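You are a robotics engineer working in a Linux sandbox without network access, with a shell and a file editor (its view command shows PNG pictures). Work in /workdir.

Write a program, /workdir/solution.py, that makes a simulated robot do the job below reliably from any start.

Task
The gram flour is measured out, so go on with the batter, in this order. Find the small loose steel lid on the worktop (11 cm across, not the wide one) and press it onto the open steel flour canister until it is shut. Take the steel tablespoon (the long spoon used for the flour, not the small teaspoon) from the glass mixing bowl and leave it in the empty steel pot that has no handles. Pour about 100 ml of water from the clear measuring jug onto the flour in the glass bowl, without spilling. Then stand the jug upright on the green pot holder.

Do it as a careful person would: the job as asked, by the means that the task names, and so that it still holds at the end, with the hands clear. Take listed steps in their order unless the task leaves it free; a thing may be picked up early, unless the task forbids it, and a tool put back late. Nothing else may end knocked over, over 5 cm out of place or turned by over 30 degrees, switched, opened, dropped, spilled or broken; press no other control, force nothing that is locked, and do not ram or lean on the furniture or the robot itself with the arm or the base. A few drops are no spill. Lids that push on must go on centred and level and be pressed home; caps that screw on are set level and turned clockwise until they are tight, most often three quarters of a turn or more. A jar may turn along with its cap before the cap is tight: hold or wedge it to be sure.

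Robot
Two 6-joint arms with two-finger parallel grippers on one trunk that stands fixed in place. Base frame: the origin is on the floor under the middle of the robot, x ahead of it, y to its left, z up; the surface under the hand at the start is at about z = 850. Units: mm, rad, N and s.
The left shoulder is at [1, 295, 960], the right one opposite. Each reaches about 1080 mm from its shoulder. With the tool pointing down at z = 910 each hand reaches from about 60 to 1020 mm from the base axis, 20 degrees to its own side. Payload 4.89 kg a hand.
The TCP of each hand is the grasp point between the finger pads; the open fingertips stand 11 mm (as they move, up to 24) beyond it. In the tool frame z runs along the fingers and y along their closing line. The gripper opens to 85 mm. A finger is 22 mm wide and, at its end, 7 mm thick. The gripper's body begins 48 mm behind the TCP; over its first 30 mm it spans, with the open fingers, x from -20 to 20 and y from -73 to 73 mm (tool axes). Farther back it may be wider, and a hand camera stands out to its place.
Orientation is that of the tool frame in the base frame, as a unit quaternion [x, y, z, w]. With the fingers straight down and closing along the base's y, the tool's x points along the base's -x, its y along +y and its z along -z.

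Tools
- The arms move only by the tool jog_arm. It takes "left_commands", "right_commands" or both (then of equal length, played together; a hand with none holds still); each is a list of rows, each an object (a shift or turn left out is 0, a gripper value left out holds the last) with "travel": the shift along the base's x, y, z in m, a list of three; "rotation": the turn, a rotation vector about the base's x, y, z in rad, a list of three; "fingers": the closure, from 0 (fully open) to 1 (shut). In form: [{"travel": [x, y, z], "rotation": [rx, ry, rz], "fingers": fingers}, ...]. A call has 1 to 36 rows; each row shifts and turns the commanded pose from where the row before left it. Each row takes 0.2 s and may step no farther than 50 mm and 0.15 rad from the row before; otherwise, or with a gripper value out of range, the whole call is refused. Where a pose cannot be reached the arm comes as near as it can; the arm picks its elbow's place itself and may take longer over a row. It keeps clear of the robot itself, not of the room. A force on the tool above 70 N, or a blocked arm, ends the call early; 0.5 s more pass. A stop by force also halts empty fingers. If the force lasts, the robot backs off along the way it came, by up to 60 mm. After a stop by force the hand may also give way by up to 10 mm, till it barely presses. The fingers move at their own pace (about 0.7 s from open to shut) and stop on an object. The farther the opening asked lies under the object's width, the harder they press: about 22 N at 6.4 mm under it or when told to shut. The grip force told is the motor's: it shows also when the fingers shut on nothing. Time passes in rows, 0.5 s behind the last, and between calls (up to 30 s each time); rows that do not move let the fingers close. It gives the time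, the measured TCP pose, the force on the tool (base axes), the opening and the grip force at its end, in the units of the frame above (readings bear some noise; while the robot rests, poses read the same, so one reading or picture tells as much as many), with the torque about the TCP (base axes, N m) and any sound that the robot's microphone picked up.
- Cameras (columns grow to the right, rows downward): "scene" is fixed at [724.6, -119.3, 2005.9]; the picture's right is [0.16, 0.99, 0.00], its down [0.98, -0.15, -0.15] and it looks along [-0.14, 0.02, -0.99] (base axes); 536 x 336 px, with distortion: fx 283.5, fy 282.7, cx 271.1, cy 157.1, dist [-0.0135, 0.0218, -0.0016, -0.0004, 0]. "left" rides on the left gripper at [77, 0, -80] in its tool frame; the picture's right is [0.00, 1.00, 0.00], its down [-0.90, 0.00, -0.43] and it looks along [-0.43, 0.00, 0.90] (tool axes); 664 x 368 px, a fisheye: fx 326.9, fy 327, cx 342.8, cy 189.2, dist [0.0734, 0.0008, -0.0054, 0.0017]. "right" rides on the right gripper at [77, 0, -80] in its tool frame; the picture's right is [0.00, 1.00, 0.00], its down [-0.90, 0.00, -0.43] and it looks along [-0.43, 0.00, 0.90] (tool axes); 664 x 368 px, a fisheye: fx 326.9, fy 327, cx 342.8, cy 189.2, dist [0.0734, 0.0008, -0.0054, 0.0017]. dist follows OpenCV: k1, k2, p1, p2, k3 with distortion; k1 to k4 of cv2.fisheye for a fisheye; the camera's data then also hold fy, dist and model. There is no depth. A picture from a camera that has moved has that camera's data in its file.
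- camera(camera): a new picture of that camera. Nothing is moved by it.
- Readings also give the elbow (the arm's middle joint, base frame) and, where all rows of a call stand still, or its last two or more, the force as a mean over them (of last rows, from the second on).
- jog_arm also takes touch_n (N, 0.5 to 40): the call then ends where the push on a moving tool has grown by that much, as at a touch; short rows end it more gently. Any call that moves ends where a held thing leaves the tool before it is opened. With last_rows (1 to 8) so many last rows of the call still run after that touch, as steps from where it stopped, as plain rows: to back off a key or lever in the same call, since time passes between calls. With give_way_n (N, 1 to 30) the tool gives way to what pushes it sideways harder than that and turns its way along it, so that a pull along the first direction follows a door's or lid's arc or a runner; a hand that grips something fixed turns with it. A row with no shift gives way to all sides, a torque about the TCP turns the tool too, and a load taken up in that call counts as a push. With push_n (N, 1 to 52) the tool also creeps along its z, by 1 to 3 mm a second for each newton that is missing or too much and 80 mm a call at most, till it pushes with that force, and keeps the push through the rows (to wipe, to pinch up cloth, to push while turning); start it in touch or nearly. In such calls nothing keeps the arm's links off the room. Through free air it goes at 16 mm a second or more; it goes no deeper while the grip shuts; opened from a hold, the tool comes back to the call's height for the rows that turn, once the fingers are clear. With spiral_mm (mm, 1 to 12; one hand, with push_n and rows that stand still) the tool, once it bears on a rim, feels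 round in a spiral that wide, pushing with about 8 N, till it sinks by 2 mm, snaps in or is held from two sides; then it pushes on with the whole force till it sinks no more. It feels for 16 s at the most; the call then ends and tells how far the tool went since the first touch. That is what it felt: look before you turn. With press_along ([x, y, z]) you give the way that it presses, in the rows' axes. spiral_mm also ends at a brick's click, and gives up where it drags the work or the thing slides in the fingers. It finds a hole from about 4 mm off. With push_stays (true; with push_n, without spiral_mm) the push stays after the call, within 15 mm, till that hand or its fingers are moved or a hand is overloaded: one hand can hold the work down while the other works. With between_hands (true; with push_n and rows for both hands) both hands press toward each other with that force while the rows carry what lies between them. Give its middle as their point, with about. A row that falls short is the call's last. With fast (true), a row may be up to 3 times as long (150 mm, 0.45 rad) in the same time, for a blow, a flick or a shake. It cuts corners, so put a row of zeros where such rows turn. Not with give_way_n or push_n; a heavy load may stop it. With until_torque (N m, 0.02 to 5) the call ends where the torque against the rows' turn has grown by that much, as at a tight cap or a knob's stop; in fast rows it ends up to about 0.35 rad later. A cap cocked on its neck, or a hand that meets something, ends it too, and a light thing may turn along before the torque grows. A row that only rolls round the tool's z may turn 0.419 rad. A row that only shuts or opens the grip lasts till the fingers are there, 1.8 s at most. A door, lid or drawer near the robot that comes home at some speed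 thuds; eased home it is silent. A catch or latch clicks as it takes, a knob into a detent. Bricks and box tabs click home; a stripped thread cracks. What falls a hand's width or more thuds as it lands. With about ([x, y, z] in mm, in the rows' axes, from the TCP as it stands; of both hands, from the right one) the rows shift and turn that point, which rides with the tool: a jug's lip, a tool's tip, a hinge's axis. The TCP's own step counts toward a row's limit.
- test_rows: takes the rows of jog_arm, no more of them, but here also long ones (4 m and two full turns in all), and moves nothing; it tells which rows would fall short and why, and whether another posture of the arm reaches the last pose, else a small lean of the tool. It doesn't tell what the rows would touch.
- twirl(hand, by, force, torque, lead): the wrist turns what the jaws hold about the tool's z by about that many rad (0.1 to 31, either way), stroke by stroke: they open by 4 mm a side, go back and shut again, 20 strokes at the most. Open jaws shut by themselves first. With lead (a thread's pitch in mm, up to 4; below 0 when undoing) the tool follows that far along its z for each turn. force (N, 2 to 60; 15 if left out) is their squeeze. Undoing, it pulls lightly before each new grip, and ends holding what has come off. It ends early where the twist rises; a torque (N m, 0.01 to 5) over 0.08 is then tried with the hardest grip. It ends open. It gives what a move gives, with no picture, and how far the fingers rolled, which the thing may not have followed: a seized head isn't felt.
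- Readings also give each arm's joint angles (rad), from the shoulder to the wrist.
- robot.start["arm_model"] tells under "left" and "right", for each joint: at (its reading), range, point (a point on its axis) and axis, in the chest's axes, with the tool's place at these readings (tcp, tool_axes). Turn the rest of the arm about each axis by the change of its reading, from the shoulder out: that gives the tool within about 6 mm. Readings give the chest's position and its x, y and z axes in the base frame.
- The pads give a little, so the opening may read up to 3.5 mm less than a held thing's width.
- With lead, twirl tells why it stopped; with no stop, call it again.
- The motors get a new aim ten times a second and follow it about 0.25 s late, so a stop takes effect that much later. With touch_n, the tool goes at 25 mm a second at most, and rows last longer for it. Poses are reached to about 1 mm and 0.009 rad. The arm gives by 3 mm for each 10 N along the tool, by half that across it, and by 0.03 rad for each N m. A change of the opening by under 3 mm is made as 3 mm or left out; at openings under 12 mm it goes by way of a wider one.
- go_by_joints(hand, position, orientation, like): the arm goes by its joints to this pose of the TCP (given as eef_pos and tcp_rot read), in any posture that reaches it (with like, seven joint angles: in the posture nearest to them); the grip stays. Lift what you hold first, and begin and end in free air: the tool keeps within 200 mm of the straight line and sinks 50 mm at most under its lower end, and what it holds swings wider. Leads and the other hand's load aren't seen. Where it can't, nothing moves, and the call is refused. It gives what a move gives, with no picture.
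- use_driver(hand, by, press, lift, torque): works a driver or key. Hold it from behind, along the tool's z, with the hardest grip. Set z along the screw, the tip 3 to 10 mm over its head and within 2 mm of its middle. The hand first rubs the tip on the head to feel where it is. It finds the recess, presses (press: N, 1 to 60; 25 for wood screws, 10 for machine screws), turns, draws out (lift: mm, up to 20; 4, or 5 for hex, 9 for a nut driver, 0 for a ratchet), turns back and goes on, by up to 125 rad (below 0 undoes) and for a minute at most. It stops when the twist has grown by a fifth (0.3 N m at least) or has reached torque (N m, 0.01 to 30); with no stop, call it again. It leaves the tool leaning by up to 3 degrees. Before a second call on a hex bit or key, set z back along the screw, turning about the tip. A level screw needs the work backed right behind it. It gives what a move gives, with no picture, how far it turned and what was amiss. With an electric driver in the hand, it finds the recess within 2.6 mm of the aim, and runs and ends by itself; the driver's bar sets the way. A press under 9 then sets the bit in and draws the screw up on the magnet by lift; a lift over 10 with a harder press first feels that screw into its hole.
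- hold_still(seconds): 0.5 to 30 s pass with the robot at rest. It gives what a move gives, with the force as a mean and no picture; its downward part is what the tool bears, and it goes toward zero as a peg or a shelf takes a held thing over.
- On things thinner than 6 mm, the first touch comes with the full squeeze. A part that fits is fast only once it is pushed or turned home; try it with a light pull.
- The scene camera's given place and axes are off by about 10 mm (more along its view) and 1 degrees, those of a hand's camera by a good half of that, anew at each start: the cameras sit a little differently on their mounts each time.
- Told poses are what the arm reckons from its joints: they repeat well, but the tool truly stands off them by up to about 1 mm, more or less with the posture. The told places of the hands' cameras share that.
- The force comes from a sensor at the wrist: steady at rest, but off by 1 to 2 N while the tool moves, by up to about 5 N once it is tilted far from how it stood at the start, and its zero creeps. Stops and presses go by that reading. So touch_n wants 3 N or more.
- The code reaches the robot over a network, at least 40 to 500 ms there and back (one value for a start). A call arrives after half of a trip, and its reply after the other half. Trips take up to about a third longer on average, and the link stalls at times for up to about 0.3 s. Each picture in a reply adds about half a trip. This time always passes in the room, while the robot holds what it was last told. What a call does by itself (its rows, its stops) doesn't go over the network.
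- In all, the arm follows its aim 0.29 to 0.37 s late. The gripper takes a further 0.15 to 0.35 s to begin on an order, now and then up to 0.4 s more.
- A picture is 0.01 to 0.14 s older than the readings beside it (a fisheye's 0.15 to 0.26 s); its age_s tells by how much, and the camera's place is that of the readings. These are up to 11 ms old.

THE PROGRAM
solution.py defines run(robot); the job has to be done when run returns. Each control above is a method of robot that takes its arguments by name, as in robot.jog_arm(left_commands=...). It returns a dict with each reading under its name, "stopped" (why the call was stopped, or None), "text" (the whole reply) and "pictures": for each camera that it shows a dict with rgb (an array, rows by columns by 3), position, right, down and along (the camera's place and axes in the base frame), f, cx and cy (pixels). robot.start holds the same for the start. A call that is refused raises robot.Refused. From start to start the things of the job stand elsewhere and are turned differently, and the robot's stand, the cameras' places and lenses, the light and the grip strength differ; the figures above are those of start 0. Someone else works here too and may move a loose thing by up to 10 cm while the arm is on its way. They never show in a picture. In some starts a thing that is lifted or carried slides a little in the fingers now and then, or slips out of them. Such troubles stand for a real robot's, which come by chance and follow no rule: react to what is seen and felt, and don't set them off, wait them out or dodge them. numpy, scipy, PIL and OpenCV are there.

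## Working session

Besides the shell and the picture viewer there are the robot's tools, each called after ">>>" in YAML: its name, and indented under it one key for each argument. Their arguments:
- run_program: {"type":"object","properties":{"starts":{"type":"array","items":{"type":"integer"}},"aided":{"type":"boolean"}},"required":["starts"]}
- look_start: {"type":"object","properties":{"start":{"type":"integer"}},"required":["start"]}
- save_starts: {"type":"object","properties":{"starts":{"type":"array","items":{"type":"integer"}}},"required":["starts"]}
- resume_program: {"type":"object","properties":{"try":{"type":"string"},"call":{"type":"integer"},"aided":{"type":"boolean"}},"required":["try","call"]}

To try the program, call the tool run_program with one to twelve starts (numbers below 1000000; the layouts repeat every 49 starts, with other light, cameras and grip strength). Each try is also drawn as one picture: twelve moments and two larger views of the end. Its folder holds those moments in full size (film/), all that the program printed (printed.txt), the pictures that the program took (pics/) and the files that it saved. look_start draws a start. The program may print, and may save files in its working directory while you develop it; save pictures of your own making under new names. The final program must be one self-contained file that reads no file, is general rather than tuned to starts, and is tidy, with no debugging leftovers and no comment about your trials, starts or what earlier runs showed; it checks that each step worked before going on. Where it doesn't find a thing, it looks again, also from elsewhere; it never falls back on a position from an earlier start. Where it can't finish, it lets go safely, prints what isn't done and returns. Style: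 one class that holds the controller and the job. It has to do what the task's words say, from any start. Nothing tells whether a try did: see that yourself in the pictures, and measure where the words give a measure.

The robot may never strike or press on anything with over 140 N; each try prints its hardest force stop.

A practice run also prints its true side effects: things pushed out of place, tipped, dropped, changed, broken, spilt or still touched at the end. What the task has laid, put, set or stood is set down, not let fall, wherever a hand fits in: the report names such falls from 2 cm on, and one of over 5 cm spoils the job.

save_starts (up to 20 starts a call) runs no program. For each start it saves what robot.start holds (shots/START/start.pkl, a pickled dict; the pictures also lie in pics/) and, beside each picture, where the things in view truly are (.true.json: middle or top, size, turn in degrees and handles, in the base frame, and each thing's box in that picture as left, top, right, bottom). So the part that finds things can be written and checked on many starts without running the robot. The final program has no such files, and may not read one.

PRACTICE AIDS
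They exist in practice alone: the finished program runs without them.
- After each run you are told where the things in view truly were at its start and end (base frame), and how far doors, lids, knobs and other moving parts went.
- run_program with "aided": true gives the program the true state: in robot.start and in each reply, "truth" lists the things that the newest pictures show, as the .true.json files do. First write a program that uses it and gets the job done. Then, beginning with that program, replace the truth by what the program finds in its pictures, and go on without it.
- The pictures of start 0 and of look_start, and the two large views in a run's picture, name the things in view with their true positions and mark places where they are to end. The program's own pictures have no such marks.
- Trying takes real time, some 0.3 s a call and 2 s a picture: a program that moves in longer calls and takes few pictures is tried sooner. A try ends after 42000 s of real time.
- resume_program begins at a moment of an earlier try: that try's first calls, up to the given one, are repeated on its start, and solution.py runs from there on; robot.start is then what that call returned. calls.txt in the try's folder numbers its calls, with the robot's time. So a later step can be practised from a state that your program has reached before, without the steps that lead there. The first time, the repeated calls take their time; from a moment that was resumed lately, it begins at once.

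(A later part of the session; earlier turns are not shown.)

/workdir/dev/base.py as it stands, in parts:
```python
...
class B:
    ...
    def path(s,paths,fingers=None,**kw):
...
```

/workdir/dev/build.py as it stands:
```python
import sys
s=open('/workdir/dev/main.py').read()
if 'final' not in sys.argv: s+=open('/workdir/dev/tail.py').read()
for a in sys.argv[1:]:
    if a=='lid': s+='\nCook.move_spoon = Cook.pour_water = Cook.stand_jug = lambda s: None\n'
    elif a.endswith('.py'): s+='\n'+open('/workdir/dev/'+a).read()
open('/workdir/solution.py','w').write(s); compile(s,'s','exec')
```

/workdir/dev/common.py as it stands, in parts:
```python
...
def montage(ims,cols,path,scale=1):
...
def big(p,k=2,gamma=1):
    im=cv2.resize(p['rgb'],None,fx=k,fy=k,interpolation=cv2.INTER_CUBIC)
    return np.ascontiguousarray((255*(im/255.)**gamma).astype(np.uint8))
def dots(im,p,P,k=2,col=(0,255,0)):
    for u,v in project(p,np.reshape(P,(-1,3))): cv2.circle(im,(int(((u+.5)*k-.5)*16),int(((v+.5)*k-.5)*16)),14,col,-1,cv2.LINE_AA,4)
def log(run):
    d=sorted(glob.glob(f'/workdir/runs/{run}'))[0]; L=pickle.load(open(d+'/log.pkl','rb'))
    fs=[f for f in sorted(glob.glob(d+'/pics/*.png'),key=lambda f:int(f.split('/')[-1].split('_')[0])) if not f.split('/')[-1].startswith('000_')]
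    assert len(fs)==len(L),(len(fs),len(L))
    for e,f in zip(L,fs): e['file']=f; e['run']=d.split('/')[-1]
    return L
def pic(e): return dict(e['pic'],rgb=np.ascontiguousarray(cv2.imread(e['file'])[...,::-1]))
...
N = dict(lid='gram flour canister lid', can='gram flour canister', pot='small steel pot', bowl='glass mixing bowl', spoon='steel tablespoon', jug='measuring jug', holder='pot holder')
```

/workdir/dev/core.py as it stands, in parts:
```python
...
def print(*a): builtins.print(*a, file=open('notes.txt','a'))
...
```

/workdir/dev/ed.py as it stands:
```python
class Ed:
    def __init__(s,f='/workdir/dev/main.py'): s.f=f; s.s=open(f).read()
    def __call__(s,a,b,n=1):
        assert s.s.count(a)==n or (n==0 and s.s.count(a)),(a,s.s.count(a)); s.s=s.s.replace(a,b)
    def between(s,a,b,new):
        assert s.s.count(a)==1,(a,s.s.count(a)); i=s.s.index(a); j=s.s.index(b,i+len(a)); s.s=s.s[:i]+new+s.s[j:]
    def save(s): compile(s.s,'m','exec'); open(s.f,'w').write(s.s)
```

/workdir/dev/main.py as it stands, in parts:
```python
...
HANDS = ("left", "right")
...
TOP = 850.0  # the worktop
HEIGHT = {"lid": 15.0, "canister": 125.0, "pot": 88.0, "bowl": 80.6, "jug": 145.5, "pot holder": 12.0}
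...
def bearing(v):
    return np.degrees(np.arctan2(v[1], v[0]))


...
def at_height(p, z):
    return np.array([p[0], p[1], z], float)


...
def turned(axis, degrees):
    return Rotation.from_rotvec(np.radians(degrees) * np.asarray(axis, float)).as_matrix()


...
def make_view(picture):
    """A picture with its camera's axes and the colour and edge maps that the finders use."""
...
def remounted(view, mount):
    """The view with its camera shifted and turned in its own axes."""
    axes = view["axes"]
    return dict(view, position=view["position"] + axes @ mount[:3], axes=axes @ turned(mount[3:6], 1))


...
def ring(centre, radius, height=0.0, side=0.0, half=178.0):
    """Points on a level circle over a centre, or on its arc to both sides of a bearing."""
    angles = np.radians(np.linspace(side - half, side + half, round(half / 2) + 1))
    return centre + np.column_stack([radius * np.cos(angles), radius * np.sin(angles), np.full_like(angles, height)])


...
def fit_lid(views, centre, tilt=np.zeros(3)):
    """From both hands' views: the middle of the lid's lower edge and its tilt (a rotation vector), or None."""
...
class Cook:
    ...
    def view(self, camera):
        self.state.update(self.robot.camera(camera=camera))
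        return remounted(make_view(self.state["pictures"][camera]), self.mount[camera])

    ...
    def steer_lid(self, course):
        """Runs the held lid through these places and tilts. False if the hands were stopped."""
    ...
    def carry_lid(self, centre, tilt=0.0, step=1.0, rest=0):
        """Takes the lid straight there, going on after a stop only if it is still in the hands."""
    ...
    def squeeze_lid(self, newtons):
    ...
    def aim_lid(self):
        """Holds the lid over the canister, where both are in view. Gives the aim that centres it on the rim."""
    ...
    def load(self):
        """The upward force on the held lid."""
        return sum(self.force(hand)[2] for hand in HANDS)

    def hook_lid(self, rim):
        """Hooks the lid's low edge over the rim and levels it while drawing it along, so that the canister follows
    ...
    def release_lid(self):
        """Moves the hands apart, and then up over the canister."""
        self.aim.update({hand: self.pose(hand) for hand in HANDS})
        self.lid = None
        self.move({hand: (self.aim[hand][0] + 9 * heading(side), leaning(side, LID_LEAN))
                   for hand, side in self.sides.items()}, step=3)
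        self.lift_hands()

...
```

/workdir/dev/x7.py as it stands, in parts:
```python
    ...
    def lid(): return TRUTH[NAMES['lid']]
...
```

```bash
cd /workdir; for d in runs/037_*; do echo == $d; grep -v "lift canz 912" $d/trials.txt | cut -c1-170; done; echo; grep -h "lift canz 912" runs/037_*/trials.txt | awk '{print $5}' | sort -n | tr '\n' ' '; echo;  grep -h "lift canz 912" runs/037_*/trials.txt | awk '{print $6}' | sort -n | tr '\n' ' '
```

```text
== runs/037_start114
1 OK   err -0.6  0.0 -0.2 rel 11>9 f-0.0 bias0.0 D7:0.3 l0 D10:0.6 l0 seen z964.7 tilt 0.3 roll -0.0
2 OK   err -0.5  1.1 -0.0 rel 11>12 f0.9 bias0.0 D7:-0.1 l0 D10:0.3 l0 seen z964.9 tilt 0.5 roll 0.1
3 OK   err -0.4  0.7 -0.0 rel 12>12 f0.2 bias0.0 D7:-0.4 l1 D10:0.1 l1 seen z965.0 tilt 0.9 roll -0.1
4 OK   err -0.7  0.1  0.0 rel 12>12 f1.0 bias0.0 D7:0.2 l0 D10:0.1 l0 seen z964.8 tilt 0.4 roll 0.2
5 OK   err -0.5  0.0 -0.3 rel 11>10 f0.1 bias0.0 D7:0.0 l1 D10:1.2 l0 seen z965.5 tilt 0.6 roll -0.0
6 OK   err -1.2 -0.5 -0.8 rel 12>12 f0.3 bias0.0 D7:0.7 l1 D10:1.3 l1 seen z965.2 tilt 1.0 roll -0.3
7 JAM  err -0.6  0.6 -1.2 rel 11>12 f0.3 bias2.5 D7:7.3 l2 D10:14.7 l2 seen z968.7 tilt 1.9 roll 0.2
released T[436, 184, 977] y-88 t2 T[436, 184, 912] y-121 t0
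PRESSED True T[436, 184, 970] y-88 t0 T[436, 184, 912] y-121 t0
== runs/037_start116
1 OK   err  0.5  0.2 -0.4 rel 11>11 f0.7 bias0.0 D7:-0.0 l0 D10:-0.3 l1 seen z964.9 tilt -0.1 roll -0.3
   lift canz 913.0 load 0.0 -0.7
2 OK   err -0.7 -0.5 -0.8 rel 11>11 f0.7 bias0.0 D7:0.0 l0 D10:0.0 l0 seen z965.1 tilt -0.1 roll -0.3
3 OK   err -0.2 -0.0 -0.7 rel 12>13 f1.0 bias0.0 D7:0.1 l0 D10:-0.5 l0 seen z964.5 tilt -0.4 roll -0.6
4 OK   err -1.1  0.3 -1.0 rel 11>10 f0.0 bias0.0 D7:0.2 l1 D10:0.3 l1 seen z964.3 tilt 0.7 roll 0.2
5 OK   err  0.7  0.4 -0.8 rel 12>12 f-0.2 bias0.0 D7:0.6 l1 D10:1.5 l0 seen z964.1 tilt 0.3 roll 0.6
   lift canz 913.0 load -1.6 -1.4
6 OK   err -0.1 -0.5 -1.4 rel 11>11 f1.3 bias0.0 D7:1.4 l1 D10:1.3 l0 seen z965.3 tilt 0.2 roll 0.5
7 JAM  err -1.3 -0.1 -0.8 rel 11>12 f0.0 bias2.5 D7:7.0 l2 D10:17.4 l2 seen z968.8 tilt 1.8 roll -0.0
released T[425, 180, 977] y-87 t1 T[425, 180, 912] y15 t0
PRESSED True T[425, 180, 970] y-87 t0 T[425, 180, 912] y15 t0
== runs/037_start125
1 OK   err  0.1  0.8 -0.2 rel 11>10 f1.4 bias0.0 D7:-0.0 l0 D10:-0.1 l0 seen z964.5 tilt -0.2 roll 0.3
2 OK   err -0.4  0.3  0.2 rel 11>12 f-0.1 bias0.0 D7:-0.3 l1 D10:2.6 l1 seen z965.6 tilt -1.2 roll 0.2
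3 OK   err -0.3  0.4 -0.2 rel 11>10 f0.6 bias0.0 D7:1.5 l1 D10:0.3 l0 seen z964.7 tilt -0.5 roll 0.2
4 OK   err -0.8 -0.1 -0.3 rel 11>12 f0.5 bias0.0 D7:0.7 l1 D10:0.2 l1 seen z964.8 tilt -0.9 roll 0.5
5 OK   err -0.0  0.6 -0.0 rel 11>11 f1.5 bias0.0 D7:-0.6 l1 D10:-0.1 l1 seen z965.5 tilt 0.9 roll 0.1
6 OK   err  0.1  0.2 -0.5 rel 11>12 f0.5 bias0.0 D7:0.9 l1 D10:1.2 l0 seen z965.2 tilt -0.1 roll 0.0
7 JAM  err -0.4  0.3 -0.3 rel 11>12 f2.3 2:-2.0 bias2.5 D7:3.0 l2 D10:11.6 l2 seen z968.6 tilt 1.7 roll -0.1
released T[441, 85, 977] y-97 t2 T[441, 85, 912] y5 t0
PRESSED True T[441, 85, 970] y-97 t0 T[441, 85, 912] y5 t0
== runs/037_start132
1 OK   err  1.0 -0.2  0.1 rel 12>10 f1.1 bias0.0 D7:-0.2 l0 D10:0.2 l0 seen z964.6 tilt 0.8 roll -0.3
2 OK   err  0.5 -0.0 -0.6 rel 12>12 f0.9 bias0.0 D7:0.4 l0 D10:0.1 l0 seen z965.3 tilt 0.8 roll -0.3
3 OK   err  0.2 -0.2 -0.1 rel 12>12 f2.0 bias0.0 D7:-1.0 l0 D10:-0.9 l0 seen z965.0 tilt 0.4 roll -0.4
4 OK   err  0.0 -0.4 -0.8 rel 12>12 f-0.2 bias0.0 D7:1.1 l1 D10:0.9 l0 seen z964.4 tilt 0.6 roll -0.3
5 OK   err  1.3 -0.6 -0.3 rel 12>12 f-0.2 bias0.0 D7:0.7 l1 D10:0.9 l1 seen z966.1 tilt 0.2 roll -0.1
6 OK   err  0.1 -0.4 -0.5 rel 12>12 f1.4 bias0.0 D7:0.0 l0 D10:0.6 l0 seen z964.5 tilt 0.4 roll -0.2
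7 JAM  err  0.4 -0.4  0.0 rel 10>12 f1.7 5:-1.9 bias2.5 D7:3.9 l2 D10:14.7 l1 seen z967.8 tilt 2.2 roll 0.1
released T[399, 120, 976] y-92 t1 T[399, 120, 912] y77 t0
PRESSED True T[399, 120, 970] y-92 t0 T[399, 120, 912] y77 t0
== runs/037_start134
1 OK   err -0.4 -0.4 -0.5 rel 10>16 f1.0 bias0.0 D7:-0.6 l0 D10:0.2 l0 seen z965.4 tilt 0.2 roll 0.4
2 OK   err -0.8 -0.7 -0.8 rel 10>12 f0.3 bias0.0 D7:-0.0 l0 D10:-0.1 l0 seen z964.9 tilt -0.3 roll 0.5
3 OK   err -1.0 -0.7 -0.9 rel 12>14 f1.5 bias0.0 D7:-0.4 l1 D10:-1.0 l1 seen z965.6 tilt 0.3 roll 0.6
   lift canz 913.0 load -0.6 -2.1
4 OK   err -1.5  0.6 -0.8 rel 12>14 f1.0 bias0.0 D7:0.2 l0 D10:0.6 l0 seen z964.4 tilt 0.2 roll 0.6
5 OK   err -0.1 -0.3 -0.2 rel 11>12 f1.3 bias0.0 D7:-0.3 l0 D10:-0.2 l0 seen z965.4 tilt 0.0 roll -0.4
6 OK   err -0.0 -0.2 -1.1 rel 12>13 f1.9 bias0.0 D7:-0.8 l0 D10:-0.1 l0 seen z963.7 tilt 0.3 roll -0.3
7 JAM  err -0.6 -0.3 -0.5 rel 12>13 f1.5 bias2.5 D7:4.1 l2 D10:13.9 l2 seen z968.1 tilt 2.0 roll 0.1
released T[422, 231, 971] y-101 t0 T[422, 231, 912] y48 t0
PRESSED True T[422, 231, 970] y-101 t0 T[422, 231, 912] y48 t0
== runs/037_start138
1 OK   err  1.2 -1.2 -1.1 rel 12>14 f1.1 4:-1.9 bias0.0 D7:0.0 l1 D10:-1.2 l1 seen z964.8 tilt -0.0 roll 1.1
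2 OK   err -0.3  0.9 -1.0 rel 10>8 f0.6 bias0.0 D7:0.4 l1 D10:0.6 l1 seen z965.5 tilt -1.0 roll 0.8
3 OK   err  0.7 -0.5 -0.3 rel 12>14 f-0.5 bias0.0 D7:1.0 l0 D10:1.3 l0 seen z965.5 tilt -0.2 roll 1.0
4 OK   err  0.1 -1.5 -0.9 rel 12>14 f-0.4 bias0.0 D7:-0.1 l0 D10:0.9 l0 seen z964.4 tilt -0.5 roll 0.9
   lift canz 913.0 load -1.4 -1.0
5 OK   err -0.9  0.1 -1.0 rel 12>12 f1.2 bias0.0 D7:-1.3 l0 D10:-0.6 l0 seen z965.6 tilt -0.2 roll 0.4
6 OK   err -1.6 -0.9 -0.9 rel 12>10 f0.3 bias0.0 D7:0.3 l0 D10:0.3 l1 seen z964.6 tilt -0.1 roll 0.1
7 JAM  err -0.7  0.0 -1.1 rel 10>12 f1.3 bias2.5 D7:2.9 l1 D10:13.5 l1 seen z967.5 tilt -0.1 roll -0.9
released T[541, 77, 975] y-84 t1 T[541, 77, 912] y-4 t0
PRESSED True T[542, 77, 970] y-84 t0 T[542, 77, 912] y-4 t0
== runs/037_start48
1 OK   err  0.5  0.4 -1.3 rel 12>12 f-0.0 bias0.0 D7:0.4 l0 D10:0.4 l0 seen z964.1 tilt -0.1 roll 0.3
   lift canz 913.0 load -0.4 -0.4
2 OK   err  1.3  0.6 -1.3 rel 12>10 f0.4 bias0.0 D7:1.5 l0 D10:1.0 l0 seen z965.5 tilt -0.5 roll 0.5
3 OK   err  0.6  0.4 -1.5 rel 10>10 f-0.2 bias0.0 D7:1.1 l1 D10:1.3 l1 seen z964.9 tilt -0.4 roll 0.5
   lift canz 913.0 load 0.3 0.5
4 OK   err -0.3 -0.0 -1.1 rel 10>10 f0.6 bias0.0 D7:-0.6 l0 D10:-0.5 l1 seen z964.7 tilt -0.2 roll 0.5
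5 OK   err -0.5 -0.1 -0.6 rel 12>12 f0.4 bias0.0 D7:1.1 l1 D10:0.0 l1 seen z965.4 tilt -0.1 roll -0.0
6 OK   err -0.8  0.2 -1.2 rel 12>10 f0.9 bias0.0 D7:1.1 l0 D10:0.8 l0 seen z965.4 tilt -0.0 roll 0.1
7 JAM  err  0.5  0.2 -0.5 rel 12>10 f1.3 bias2.5 D7:5.1 l2 D10:15.4 l2 seen z968.8 tilt 0.9 roll 0.2
released T[414, 109, 977] y-90 t2 T[414, 109, 912] y-147 t0
PRESSED True T[414, 109, 970] y-90 t0 T[414, 109, 912] y-147 t0
== runs/037_start58
1 FAIL err  4.1 -2.3 -1.5 rel 11>13 f1.4 5:3.8
2 OK   err  0.0  0.9 -1.3 rel 12>10 f2.1 4:-2.1 bias0.0 D7:-1.9 l1 D10:-1.0 l1 seen z964.2 tilt -1.1 roll 0.2
   lift canz 913.0 load -1.0 -3.1
3 OK   err -1.0 -0.6 -1.0 rel 11>10 f1.9 bias0.0 D7:-2.1 l1 D10:-1.3 l1 seen z966.1 tilt -1.3 roll 0.3
4 OK   err  0.3  0.3 -2.0 rel 11>10 f0.7 bias0.0 D7:0.6 l1 D10:-0.0 l1 seen z964.7 tilt -1.4 roll 0.2
5 OK   err  1.3 -0.7 -1.3 rel 12>12 f0.6 bias0.0 D7:1.2 l0 D10:1.6 l0 seen z963.9 tilt -0.8 roll 0.0
6 OK   err  0.3  0.2 -1.3 rel 11>10 f1.4 bias0.0 D7:-0.1 l0 D10:-1.0 l0 seen z965.3 tilt -0.6 roll 0.1
7 OK   err  0.6  0.5 -1.1 rel 11>11 f0.7 bias2.5 D7:0.0 l1 D10:7.7 l1 seen z966.9 tilt 0.4 roll -0.0
   lift canz 913.0 load -1.6 -2.3
8 JAM  err -0.1  0.1 -1.9 rel 11>13 f1.7 bias-2.5 D7:11.4 l2 seen z970.6 tilt -3.8 roll 0.6
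released T[570, 170, 978] y-93 t2 T[570, 169, 912] y145 t0
PRESSED True T[570, 169, 970] y-93 t0 T[570, 169, 912] y145 t0

-2.3 -1.3 -1.2 -1.1 -1.1 -1.0 -1.0 -1.0 -0.8 -0.8 -0.8 -0.7 -0.7 -0.6 -0.6 -0.6 -0.6 -0.6 -0.6 -0.6 -0.5 -0.5 -0.4 -0.4 -0.4 -0.3 -0.3 -0.2 -0.2 -0.1 -0.1 -0.1 -0.1 0.1 0.1 0.1 0.1 0.2 0.5 0.8 0.8 
-2.5 -2.4 -2.1 -2.1 -2.0 -2.0 -2.0 -1.8 -1.8 -1.7 -1.7 -1.7 -1.7 -1.6 -1.5 -1.5 -1.5 -1.4 -1.3 -1.3 -1.1 -1.1 -1.1 -1.0 -1.0 -1.0 -1.0 -1.0 -0.9 -0.8 -0.8 -0.7 -0.6 -0.6 -0.6 -0.5 -0.4 -0.3 -0.2 -0.2 0.2 
```

```bash
cd /workdir; head -32 runs/037_start58/notes.txt | cut -c1-170; cat dev/common.py
```

```text
    3 > survey #0 (420) = None   
    7   spot #1 (canister) = [542.2 163.9 850. ] T[543, 161, 912] y148 t0  
    9   spot #2 (canister) = [541.9 164.4 850. ] T[543, 161, 912] y148 t0  
   24   fit_mount #6  = [-4.2 -2.1 -6.8 -0.3  0.4  0.1]   
   36   spot #7 (canister) = [542.3 166.2 850. ] T[543, 161, 912] y148 t0  
   38   spot #8 (canister) = [542.  166.4 850. ] T[543, 161, 912] y148 t0  
   53   fit_mount #12  = [-2.3 -0.4 11.8 -0.2 -0.7 -0.1]   
   59   spot #13 (canister) = [540.7 160.9 850. ] T[543, 161, 912] y148 t0  
   61   spot #14 (canister) = [540.9 160.9 850. ] T[543, 161, 912] y148 t0  
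   64   spot #15 (lid) = [538.3 310.3 850. ] T[540, 310, 859] y-90 t0  
   66   spot #16 (lid) = [538.1 310.3 850. ] T[540, 310, 859] y-90 t0  
   66 test every row is in reach
   75   spot #17 (lid) = [537.4 310.1 850. ] T[540, 310, 859] y-90 t0  
   84   fit_lid #19  = ([539.2 311.9 851.8] [ 0.9 -0.3  0. ]) T[540, 310, 859] y-90 t0  
  104   fit_lid #21  = ([536.3 311.8 859.7] [-0.6 -0.2  0. ]) T[538, 311, 867] y-91 t0  
  104 > take_lid #21  = True T[538, 311, 867] y-91 t0  
  104 side -162
  114   fit_lid #23  = ([ 543.5  161.5 1077.5] [-1.1 -0.8  0. ]) T[541, 162, 1085] y-88 t2  
  142   fit_lid #25  = ([ 542.4  164.1 1077.3] [-1.  2.  0.]) T[544, 163, 1085] y-87 t3  
  177   fit_lid #27  = ([550.5 165.5 964.2] [-0.6  1.   0. ]) T[552, 165, 972] y-87 t1  
  177 MOVED gram flour canister [552.0, 165.0, 912.0] [547.0, 163.0, 913.0]
  191   fit_lid #29  = ([ 544.1  163.1 1076. ] [-0.4  1.   0. ]) T[546, 163, 1084] y-90 t1  
  201 MOVED gram flour canister [546.0, 162.0, 912.0] [549.0, 163.0, 913.0]
  226   fit_lid #31  = ([553.4 165.4 966.1] [-0.7  1.2  0. ]) T[555, 166, 974] y-90 t1  
  226 MOVED gram flour canister [555.0, 166.0, 912.0] [549.0, 164.0, 912.0]
  240   fit_lid #33  = ([ 547.2  164.5 1077. ] [-0.   1.4  0. ]) T[549, 164, 1084] y-91 t1  
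  275   fit_lid #35  = ([555.3 165.5 964.7] [-0.6  1.3  0. ]) T[557, 166, 972] y-92 t1  
  275 MOVED gram flour canister [557.0, 166.0, 912.0] [551.0, 164.0, 913.0]
  288   fit_lid #37  = ([ 548.8  164.1 1042. ] [0.  1.1 0. ]) T[551, 163, 1050] y-92 t1  
  314   spot #38 (canister) = [548.7 163.8 850. ] T[551, 163, 912] y144 t0  
  316   spot #39 (canister) = [548.5 163.6 850. ] T[551, 163, 912] y144 t0  
  318   spot #40 (lid) = [537. 310. 850.] T[539, 310, 859] y-95 t0  
import json,glob,pickle,numpy as np,cv2
def truth(s):
    T={}
    for c in ['scene','left','right']:
        for t in json.load(open(f'/workdir/shots/{s}/pics/000_{c}.true.json'))['things']: T[t['name']]=t
    return T
def start(s): return pickle.load(open(f'/workdir/shots/{s}/start.pkl','rb'))
def montage(ims,cols,path,scale=1):
    h=max(i.shape[0] for i in ims); w=max(i.shape[1] for i in ims)
    rows=(len(ims)+cols-1)//cols
    M=np.zeros((rows*h,cols*w,3),np.uint8)
    for k,i in enumerate(ims):
        if i.ndim==2: i=np.dstack([i]*3)
        M[k//cols*h:k//cols*h+i.shape[0],k%cols*w:k%cols*w+i.shape[1]]=i
    if scale!=1: M=cv2.resize(M,None,fx=scale,fy=scale,interpolation=cv2.INTER_CUBIC)
    cv2.imwrite(path,M[...,::-1])
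def load(run,name):
    return pickle.load(open(glob.glob(f'/workdir/runs/{run}*/**/{name}.pkl',recursive=True)[0],'rb'))
from scipy.spatial.transform import Rotation as Rot
np.set_printoptions(precision=2, suppress=True, linewidth=160)
def project(p,P):
    P=np.asarray(P,float); d=P-p['position']
    x,y,z=d@p['right'],d@p['down'],d@p['along']; k=p['dist']
    if p['model']=='fisheye':
        r=np.hypot(x,y)+1e-9; t=np.arctan2(r,z); t2=t*t
        s=t*(1+t2*(k[0]+t2*(k[1]+t2*(k[2]+t2*k[3]))))/r
        u,v=x*s,y*s
    else:
        x,y=x/z,y/z; r2=x*x+y*y; s=1+r2*(k[0]+r2*(k[1]+r2*k[4]))
        u=x*s+2*k[2]*x*y+k[3]*(r2+2*x*x); v=y*s+k[2]*(r2+2*y*y)+2*k[3]*x*y
    return np.stack([p['f']*u+p['cx'],p['fy']*v+p['cy']],-1)
def ray(p,uv):
    uv=np.asarray(uv,float).reshape(-1,1,2); K=np.array([[p['f'],0,p['cx']],[0,p['fy'],p['cy']],[0,0,1]])
    if p['model']=='fisheye': n=cv2.fisheye.undistortPoints(uv,K,np.array(p['dist'],float))
    else: n=cv2.undistortPoints(uv,K,np.array(p['dist'],float))
    n=n.reshape(-1,2); d=n[:,:1]*p['right']+n[:,1:]*p['down']+p['along']
    return d/np.linalg.norm(d,axis=1,keepdims=True)
def onplane(p,uv,z):
    d=ray(p,uv); return p['position']+d*((z-p['position'][2])/d[:,2:])
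def tri(obs):
    A=np.zeros((3,3)); b=np.zeros(3)
    for p,uv in obs:
        d=ray(p,uv)[0]; M=np.eye(3)-np.outer(d,d); A+=M; b+=M@p['position']
    return np.linalg.solve(A,b)
def ortho(p,c,half,z,res=0.5):
    g=np.arange(-half,half,res)+res/2
    X,Y=np.meshgrid(c[0]+g,c[1]+g,indexing='ij')
    uv=project(p,np.stack([X,Y,np.full_like(X,z)],-1)).astype(np.float32)
    return cv2.remap(p['rgb'],uv[...,0],uv[...,1],cv2.INTER_CUBIC)
def circle(c,r,z,n=72):
    a=np.linspace(0,2*np.pi,n); return np.stack([c[0]+r*np.cos(a),c[1]+r*np.sin(a),np.full(n,z)],-1)
def big(p,k=2,gamma=1):
    im=cv2.resize(p['rgb'],None,fx=k,fy=k,interpolation=cv2.INTER_CUBIC)
    return np.ascontiguousarray((255*(im/255.)**gamma).astype(np.uint8))
def dots(im,p,P,k=2,col=(0,255,0)):
    for u,v in project(p,np.reshape(P,(-1,3))): cv2.circle(im,(int(((u+.5)*k-.5)*16),int(((v+.5)*k-.5)*16)),14,col,-1,cv2.LINE_AA,4)
def log(run):
    d=sorted(glob.glob(f'/workdir/runs/{run}'))[0]; L=pickle.load(open(d+'/log.pkl','rb'))
    fs=[f for f in sorted(glob.glob(d+'/pics/*.png'),key=lambda f:int(f.split('/')[-1].split('_')[0])) if not f.split('/')[-1].startswith('000_')]
    assert len(fs)==len(L),(len(fs),len(L))
    for e,f in zip(L,fs): e['file']=f; e['run']=d.split('/')[-1]
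    return L
def pic(e): return dict(e['pic'],rgb=np.ascontiguousarray(cv2.imread(e['file'])[...,::-1]))
import os
def runs(pat='0*'): return [d.split('/')[-1] for d in sorted(glob.glob('/workdir/runs/'+pat)) if os.path.exists(d+'/log.pkl')]
N = dict(lid='gram flour canister lid', can='gram flour canister', pot='small steel pot', bowl='glass mixing bowl', spoon='steel tablespoon', jug='measuring jug', holder='pot holder')
```

```bash
cd /workdir/dev; cat > /tmp/v.py <<'EOF'
import sys; sys.path.insert(0,'/workdir/dev')
from common import *
import main as m
L=log('037_start58')
ims=[]
for i0 in (22,24):
    views=[m.remounted(m.make_view(pic(L[i])),L[i]['mount']) for i in (i0,i0+1)]
    e=L[i0]; r=m.fit_lid(views,e['lid'][0]); print(r,e['lid'],e['truth'][N['lid']])
    Q=m.turned(r[1],1)
    for v in views:
        im=big(v,2); side=m.bearing(v['position']-r[0])
        for rad,h,half in ((36.7, 15.9, 128), (55.3, 15.3, 28), (56.0, 0.0, 24)):
            dots(im,v,r[0]+m.ring(np.zeros(3),rad,h,side,half)[::2]@Q.T)
        ims.append(im[150:736,250:1100])
montage(ims,2,'/workdir/viz/a.png')
EOF
python3 /tmp/v.py
```

```text
(array([ 543.46,  161.53, 1077.54]), array([-1.09, -0.85,  0.  ])) (array([ 540.87,  160.88, 1075.  ]), np.float64(0.0)) {'name': 'gram flour canister lid', 'centre': [541.0, 162.0, 1085.0], 'size': [112.0, 112.0, 18.0], 'yaw': -88.0, 'tilt': 2, 'foot_top_z': [1073.0, 1097.0]}
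(array([ 542.38,  164.14, 1077.29]), array([-1.02,  2.02,  0.  ])) (array([ 542.87,  162.35, 1075.  ]), np.float64(0.0)) {'name': 'gram flour canister lid', 'centre': [544.0, 163.0, 1085.0], 'size': [112.0, 112.0, 18.0], 'yaw': -87.0, 'tilt': 3, 'foot_top_z': [1073.0, 1097.0]}
```

View /workdir/viz/a.png

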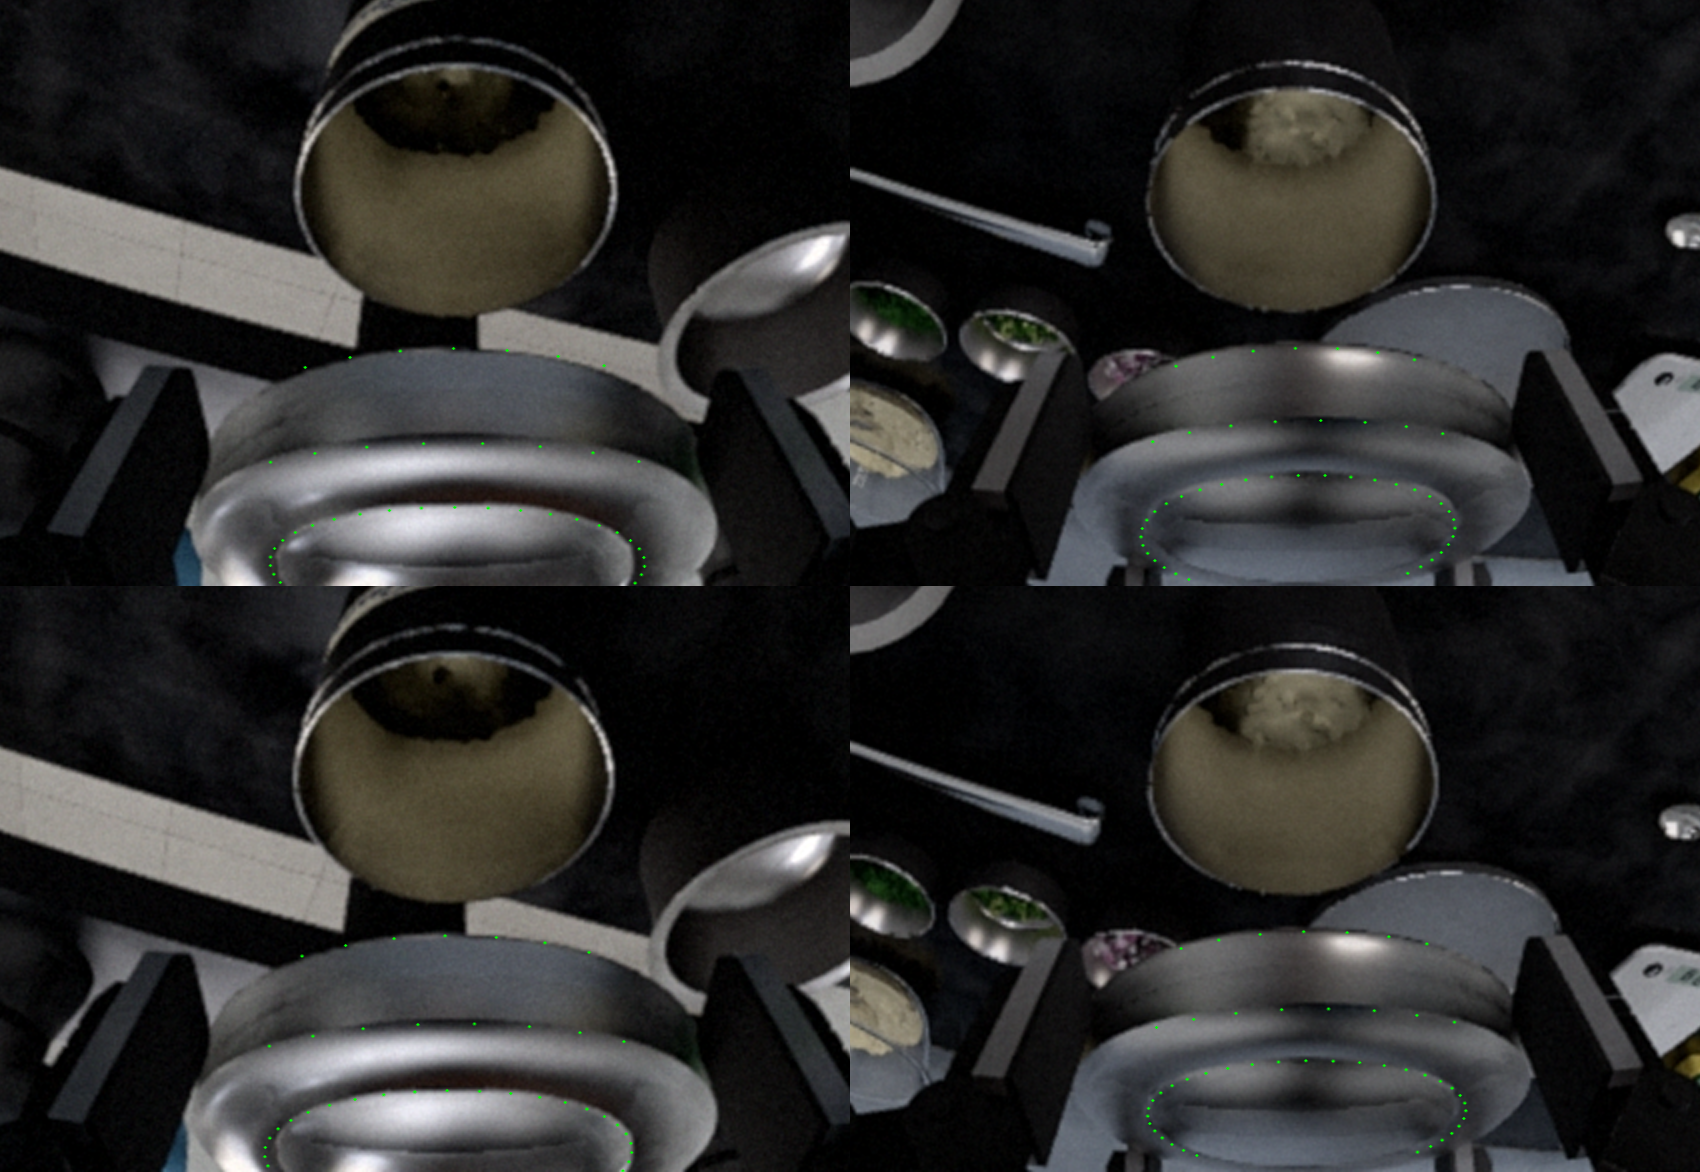

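```bash
cd /workdir/dev; cat > /tmp/e.py <<'EOF'
import sys; sys.path.insert(0,'/workdir/dev')
from ed import Ed
rep=Ed()
rep.between('    def unhook_lid(self, free):','    def release_lid(self):','''    def lid_is_on(self, rim):
        """Whether the lid is seen to be down over the rim all round."""
        seen = fit_lid([self.view(hand) for hand in HANDS], self.lid[0])
        return seen is not None and seen[0][2] + 56 * np.radians(np.linalg.norm(seen[1])) < rim[2] - 3

    def unhook_lid(self, free):
        """Lifts the lid off the rim, rocking it if the canister's weight comes along. False if it stays stuck."""
        low = self.lid[0]
        for _ in range(4):
            self.carry_lid(low + 12 * Z, step=1.5, rest=3)
            if self.load() > free - 1.9:
                self.carry_lid(low + 25 * Z, step=2)
                return True
            self.steer_lid([(low + 4 * Z, tilt) for tilt in (0, 2, 4, 0, -4, 0, 4, 0, -4, 0)])
        self.carry_lid(low, rest=2)
        return False

    def seat_lid(self):
        """Sets the lid on the canister and lets go of it there. False if it is still to be done."""
        if not self.carry_lid(at_height(self.lid[0], TOP + HEIGHT["canister"] + 20), step=15):
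            return False
        for _ in range(3):
            rim = self.aim_lid()
            if rim is None:
                return False
            free = self.load()
            hooked = self.hook_lid(rim)
            self.at["canister"] = at_height(self.lid[0], TOP)
            if self.snapped or (hooked and self.lid_is_on(rim)) or not self.unhook_lid(free):
                self.release_lid()
                return True
            self.squeeze_lid(15)
        return False

''')
rep('''over = (self.at["lid"] + (HEIGHT["canister"] + 42) * Z''','''over = (self.at["canister"] + (HEIGHT["canister"] + 42) * Z''')
rep.save()
EOF
python3 /tmp/e.py; python3 build.py
```

```text
(no output)
```

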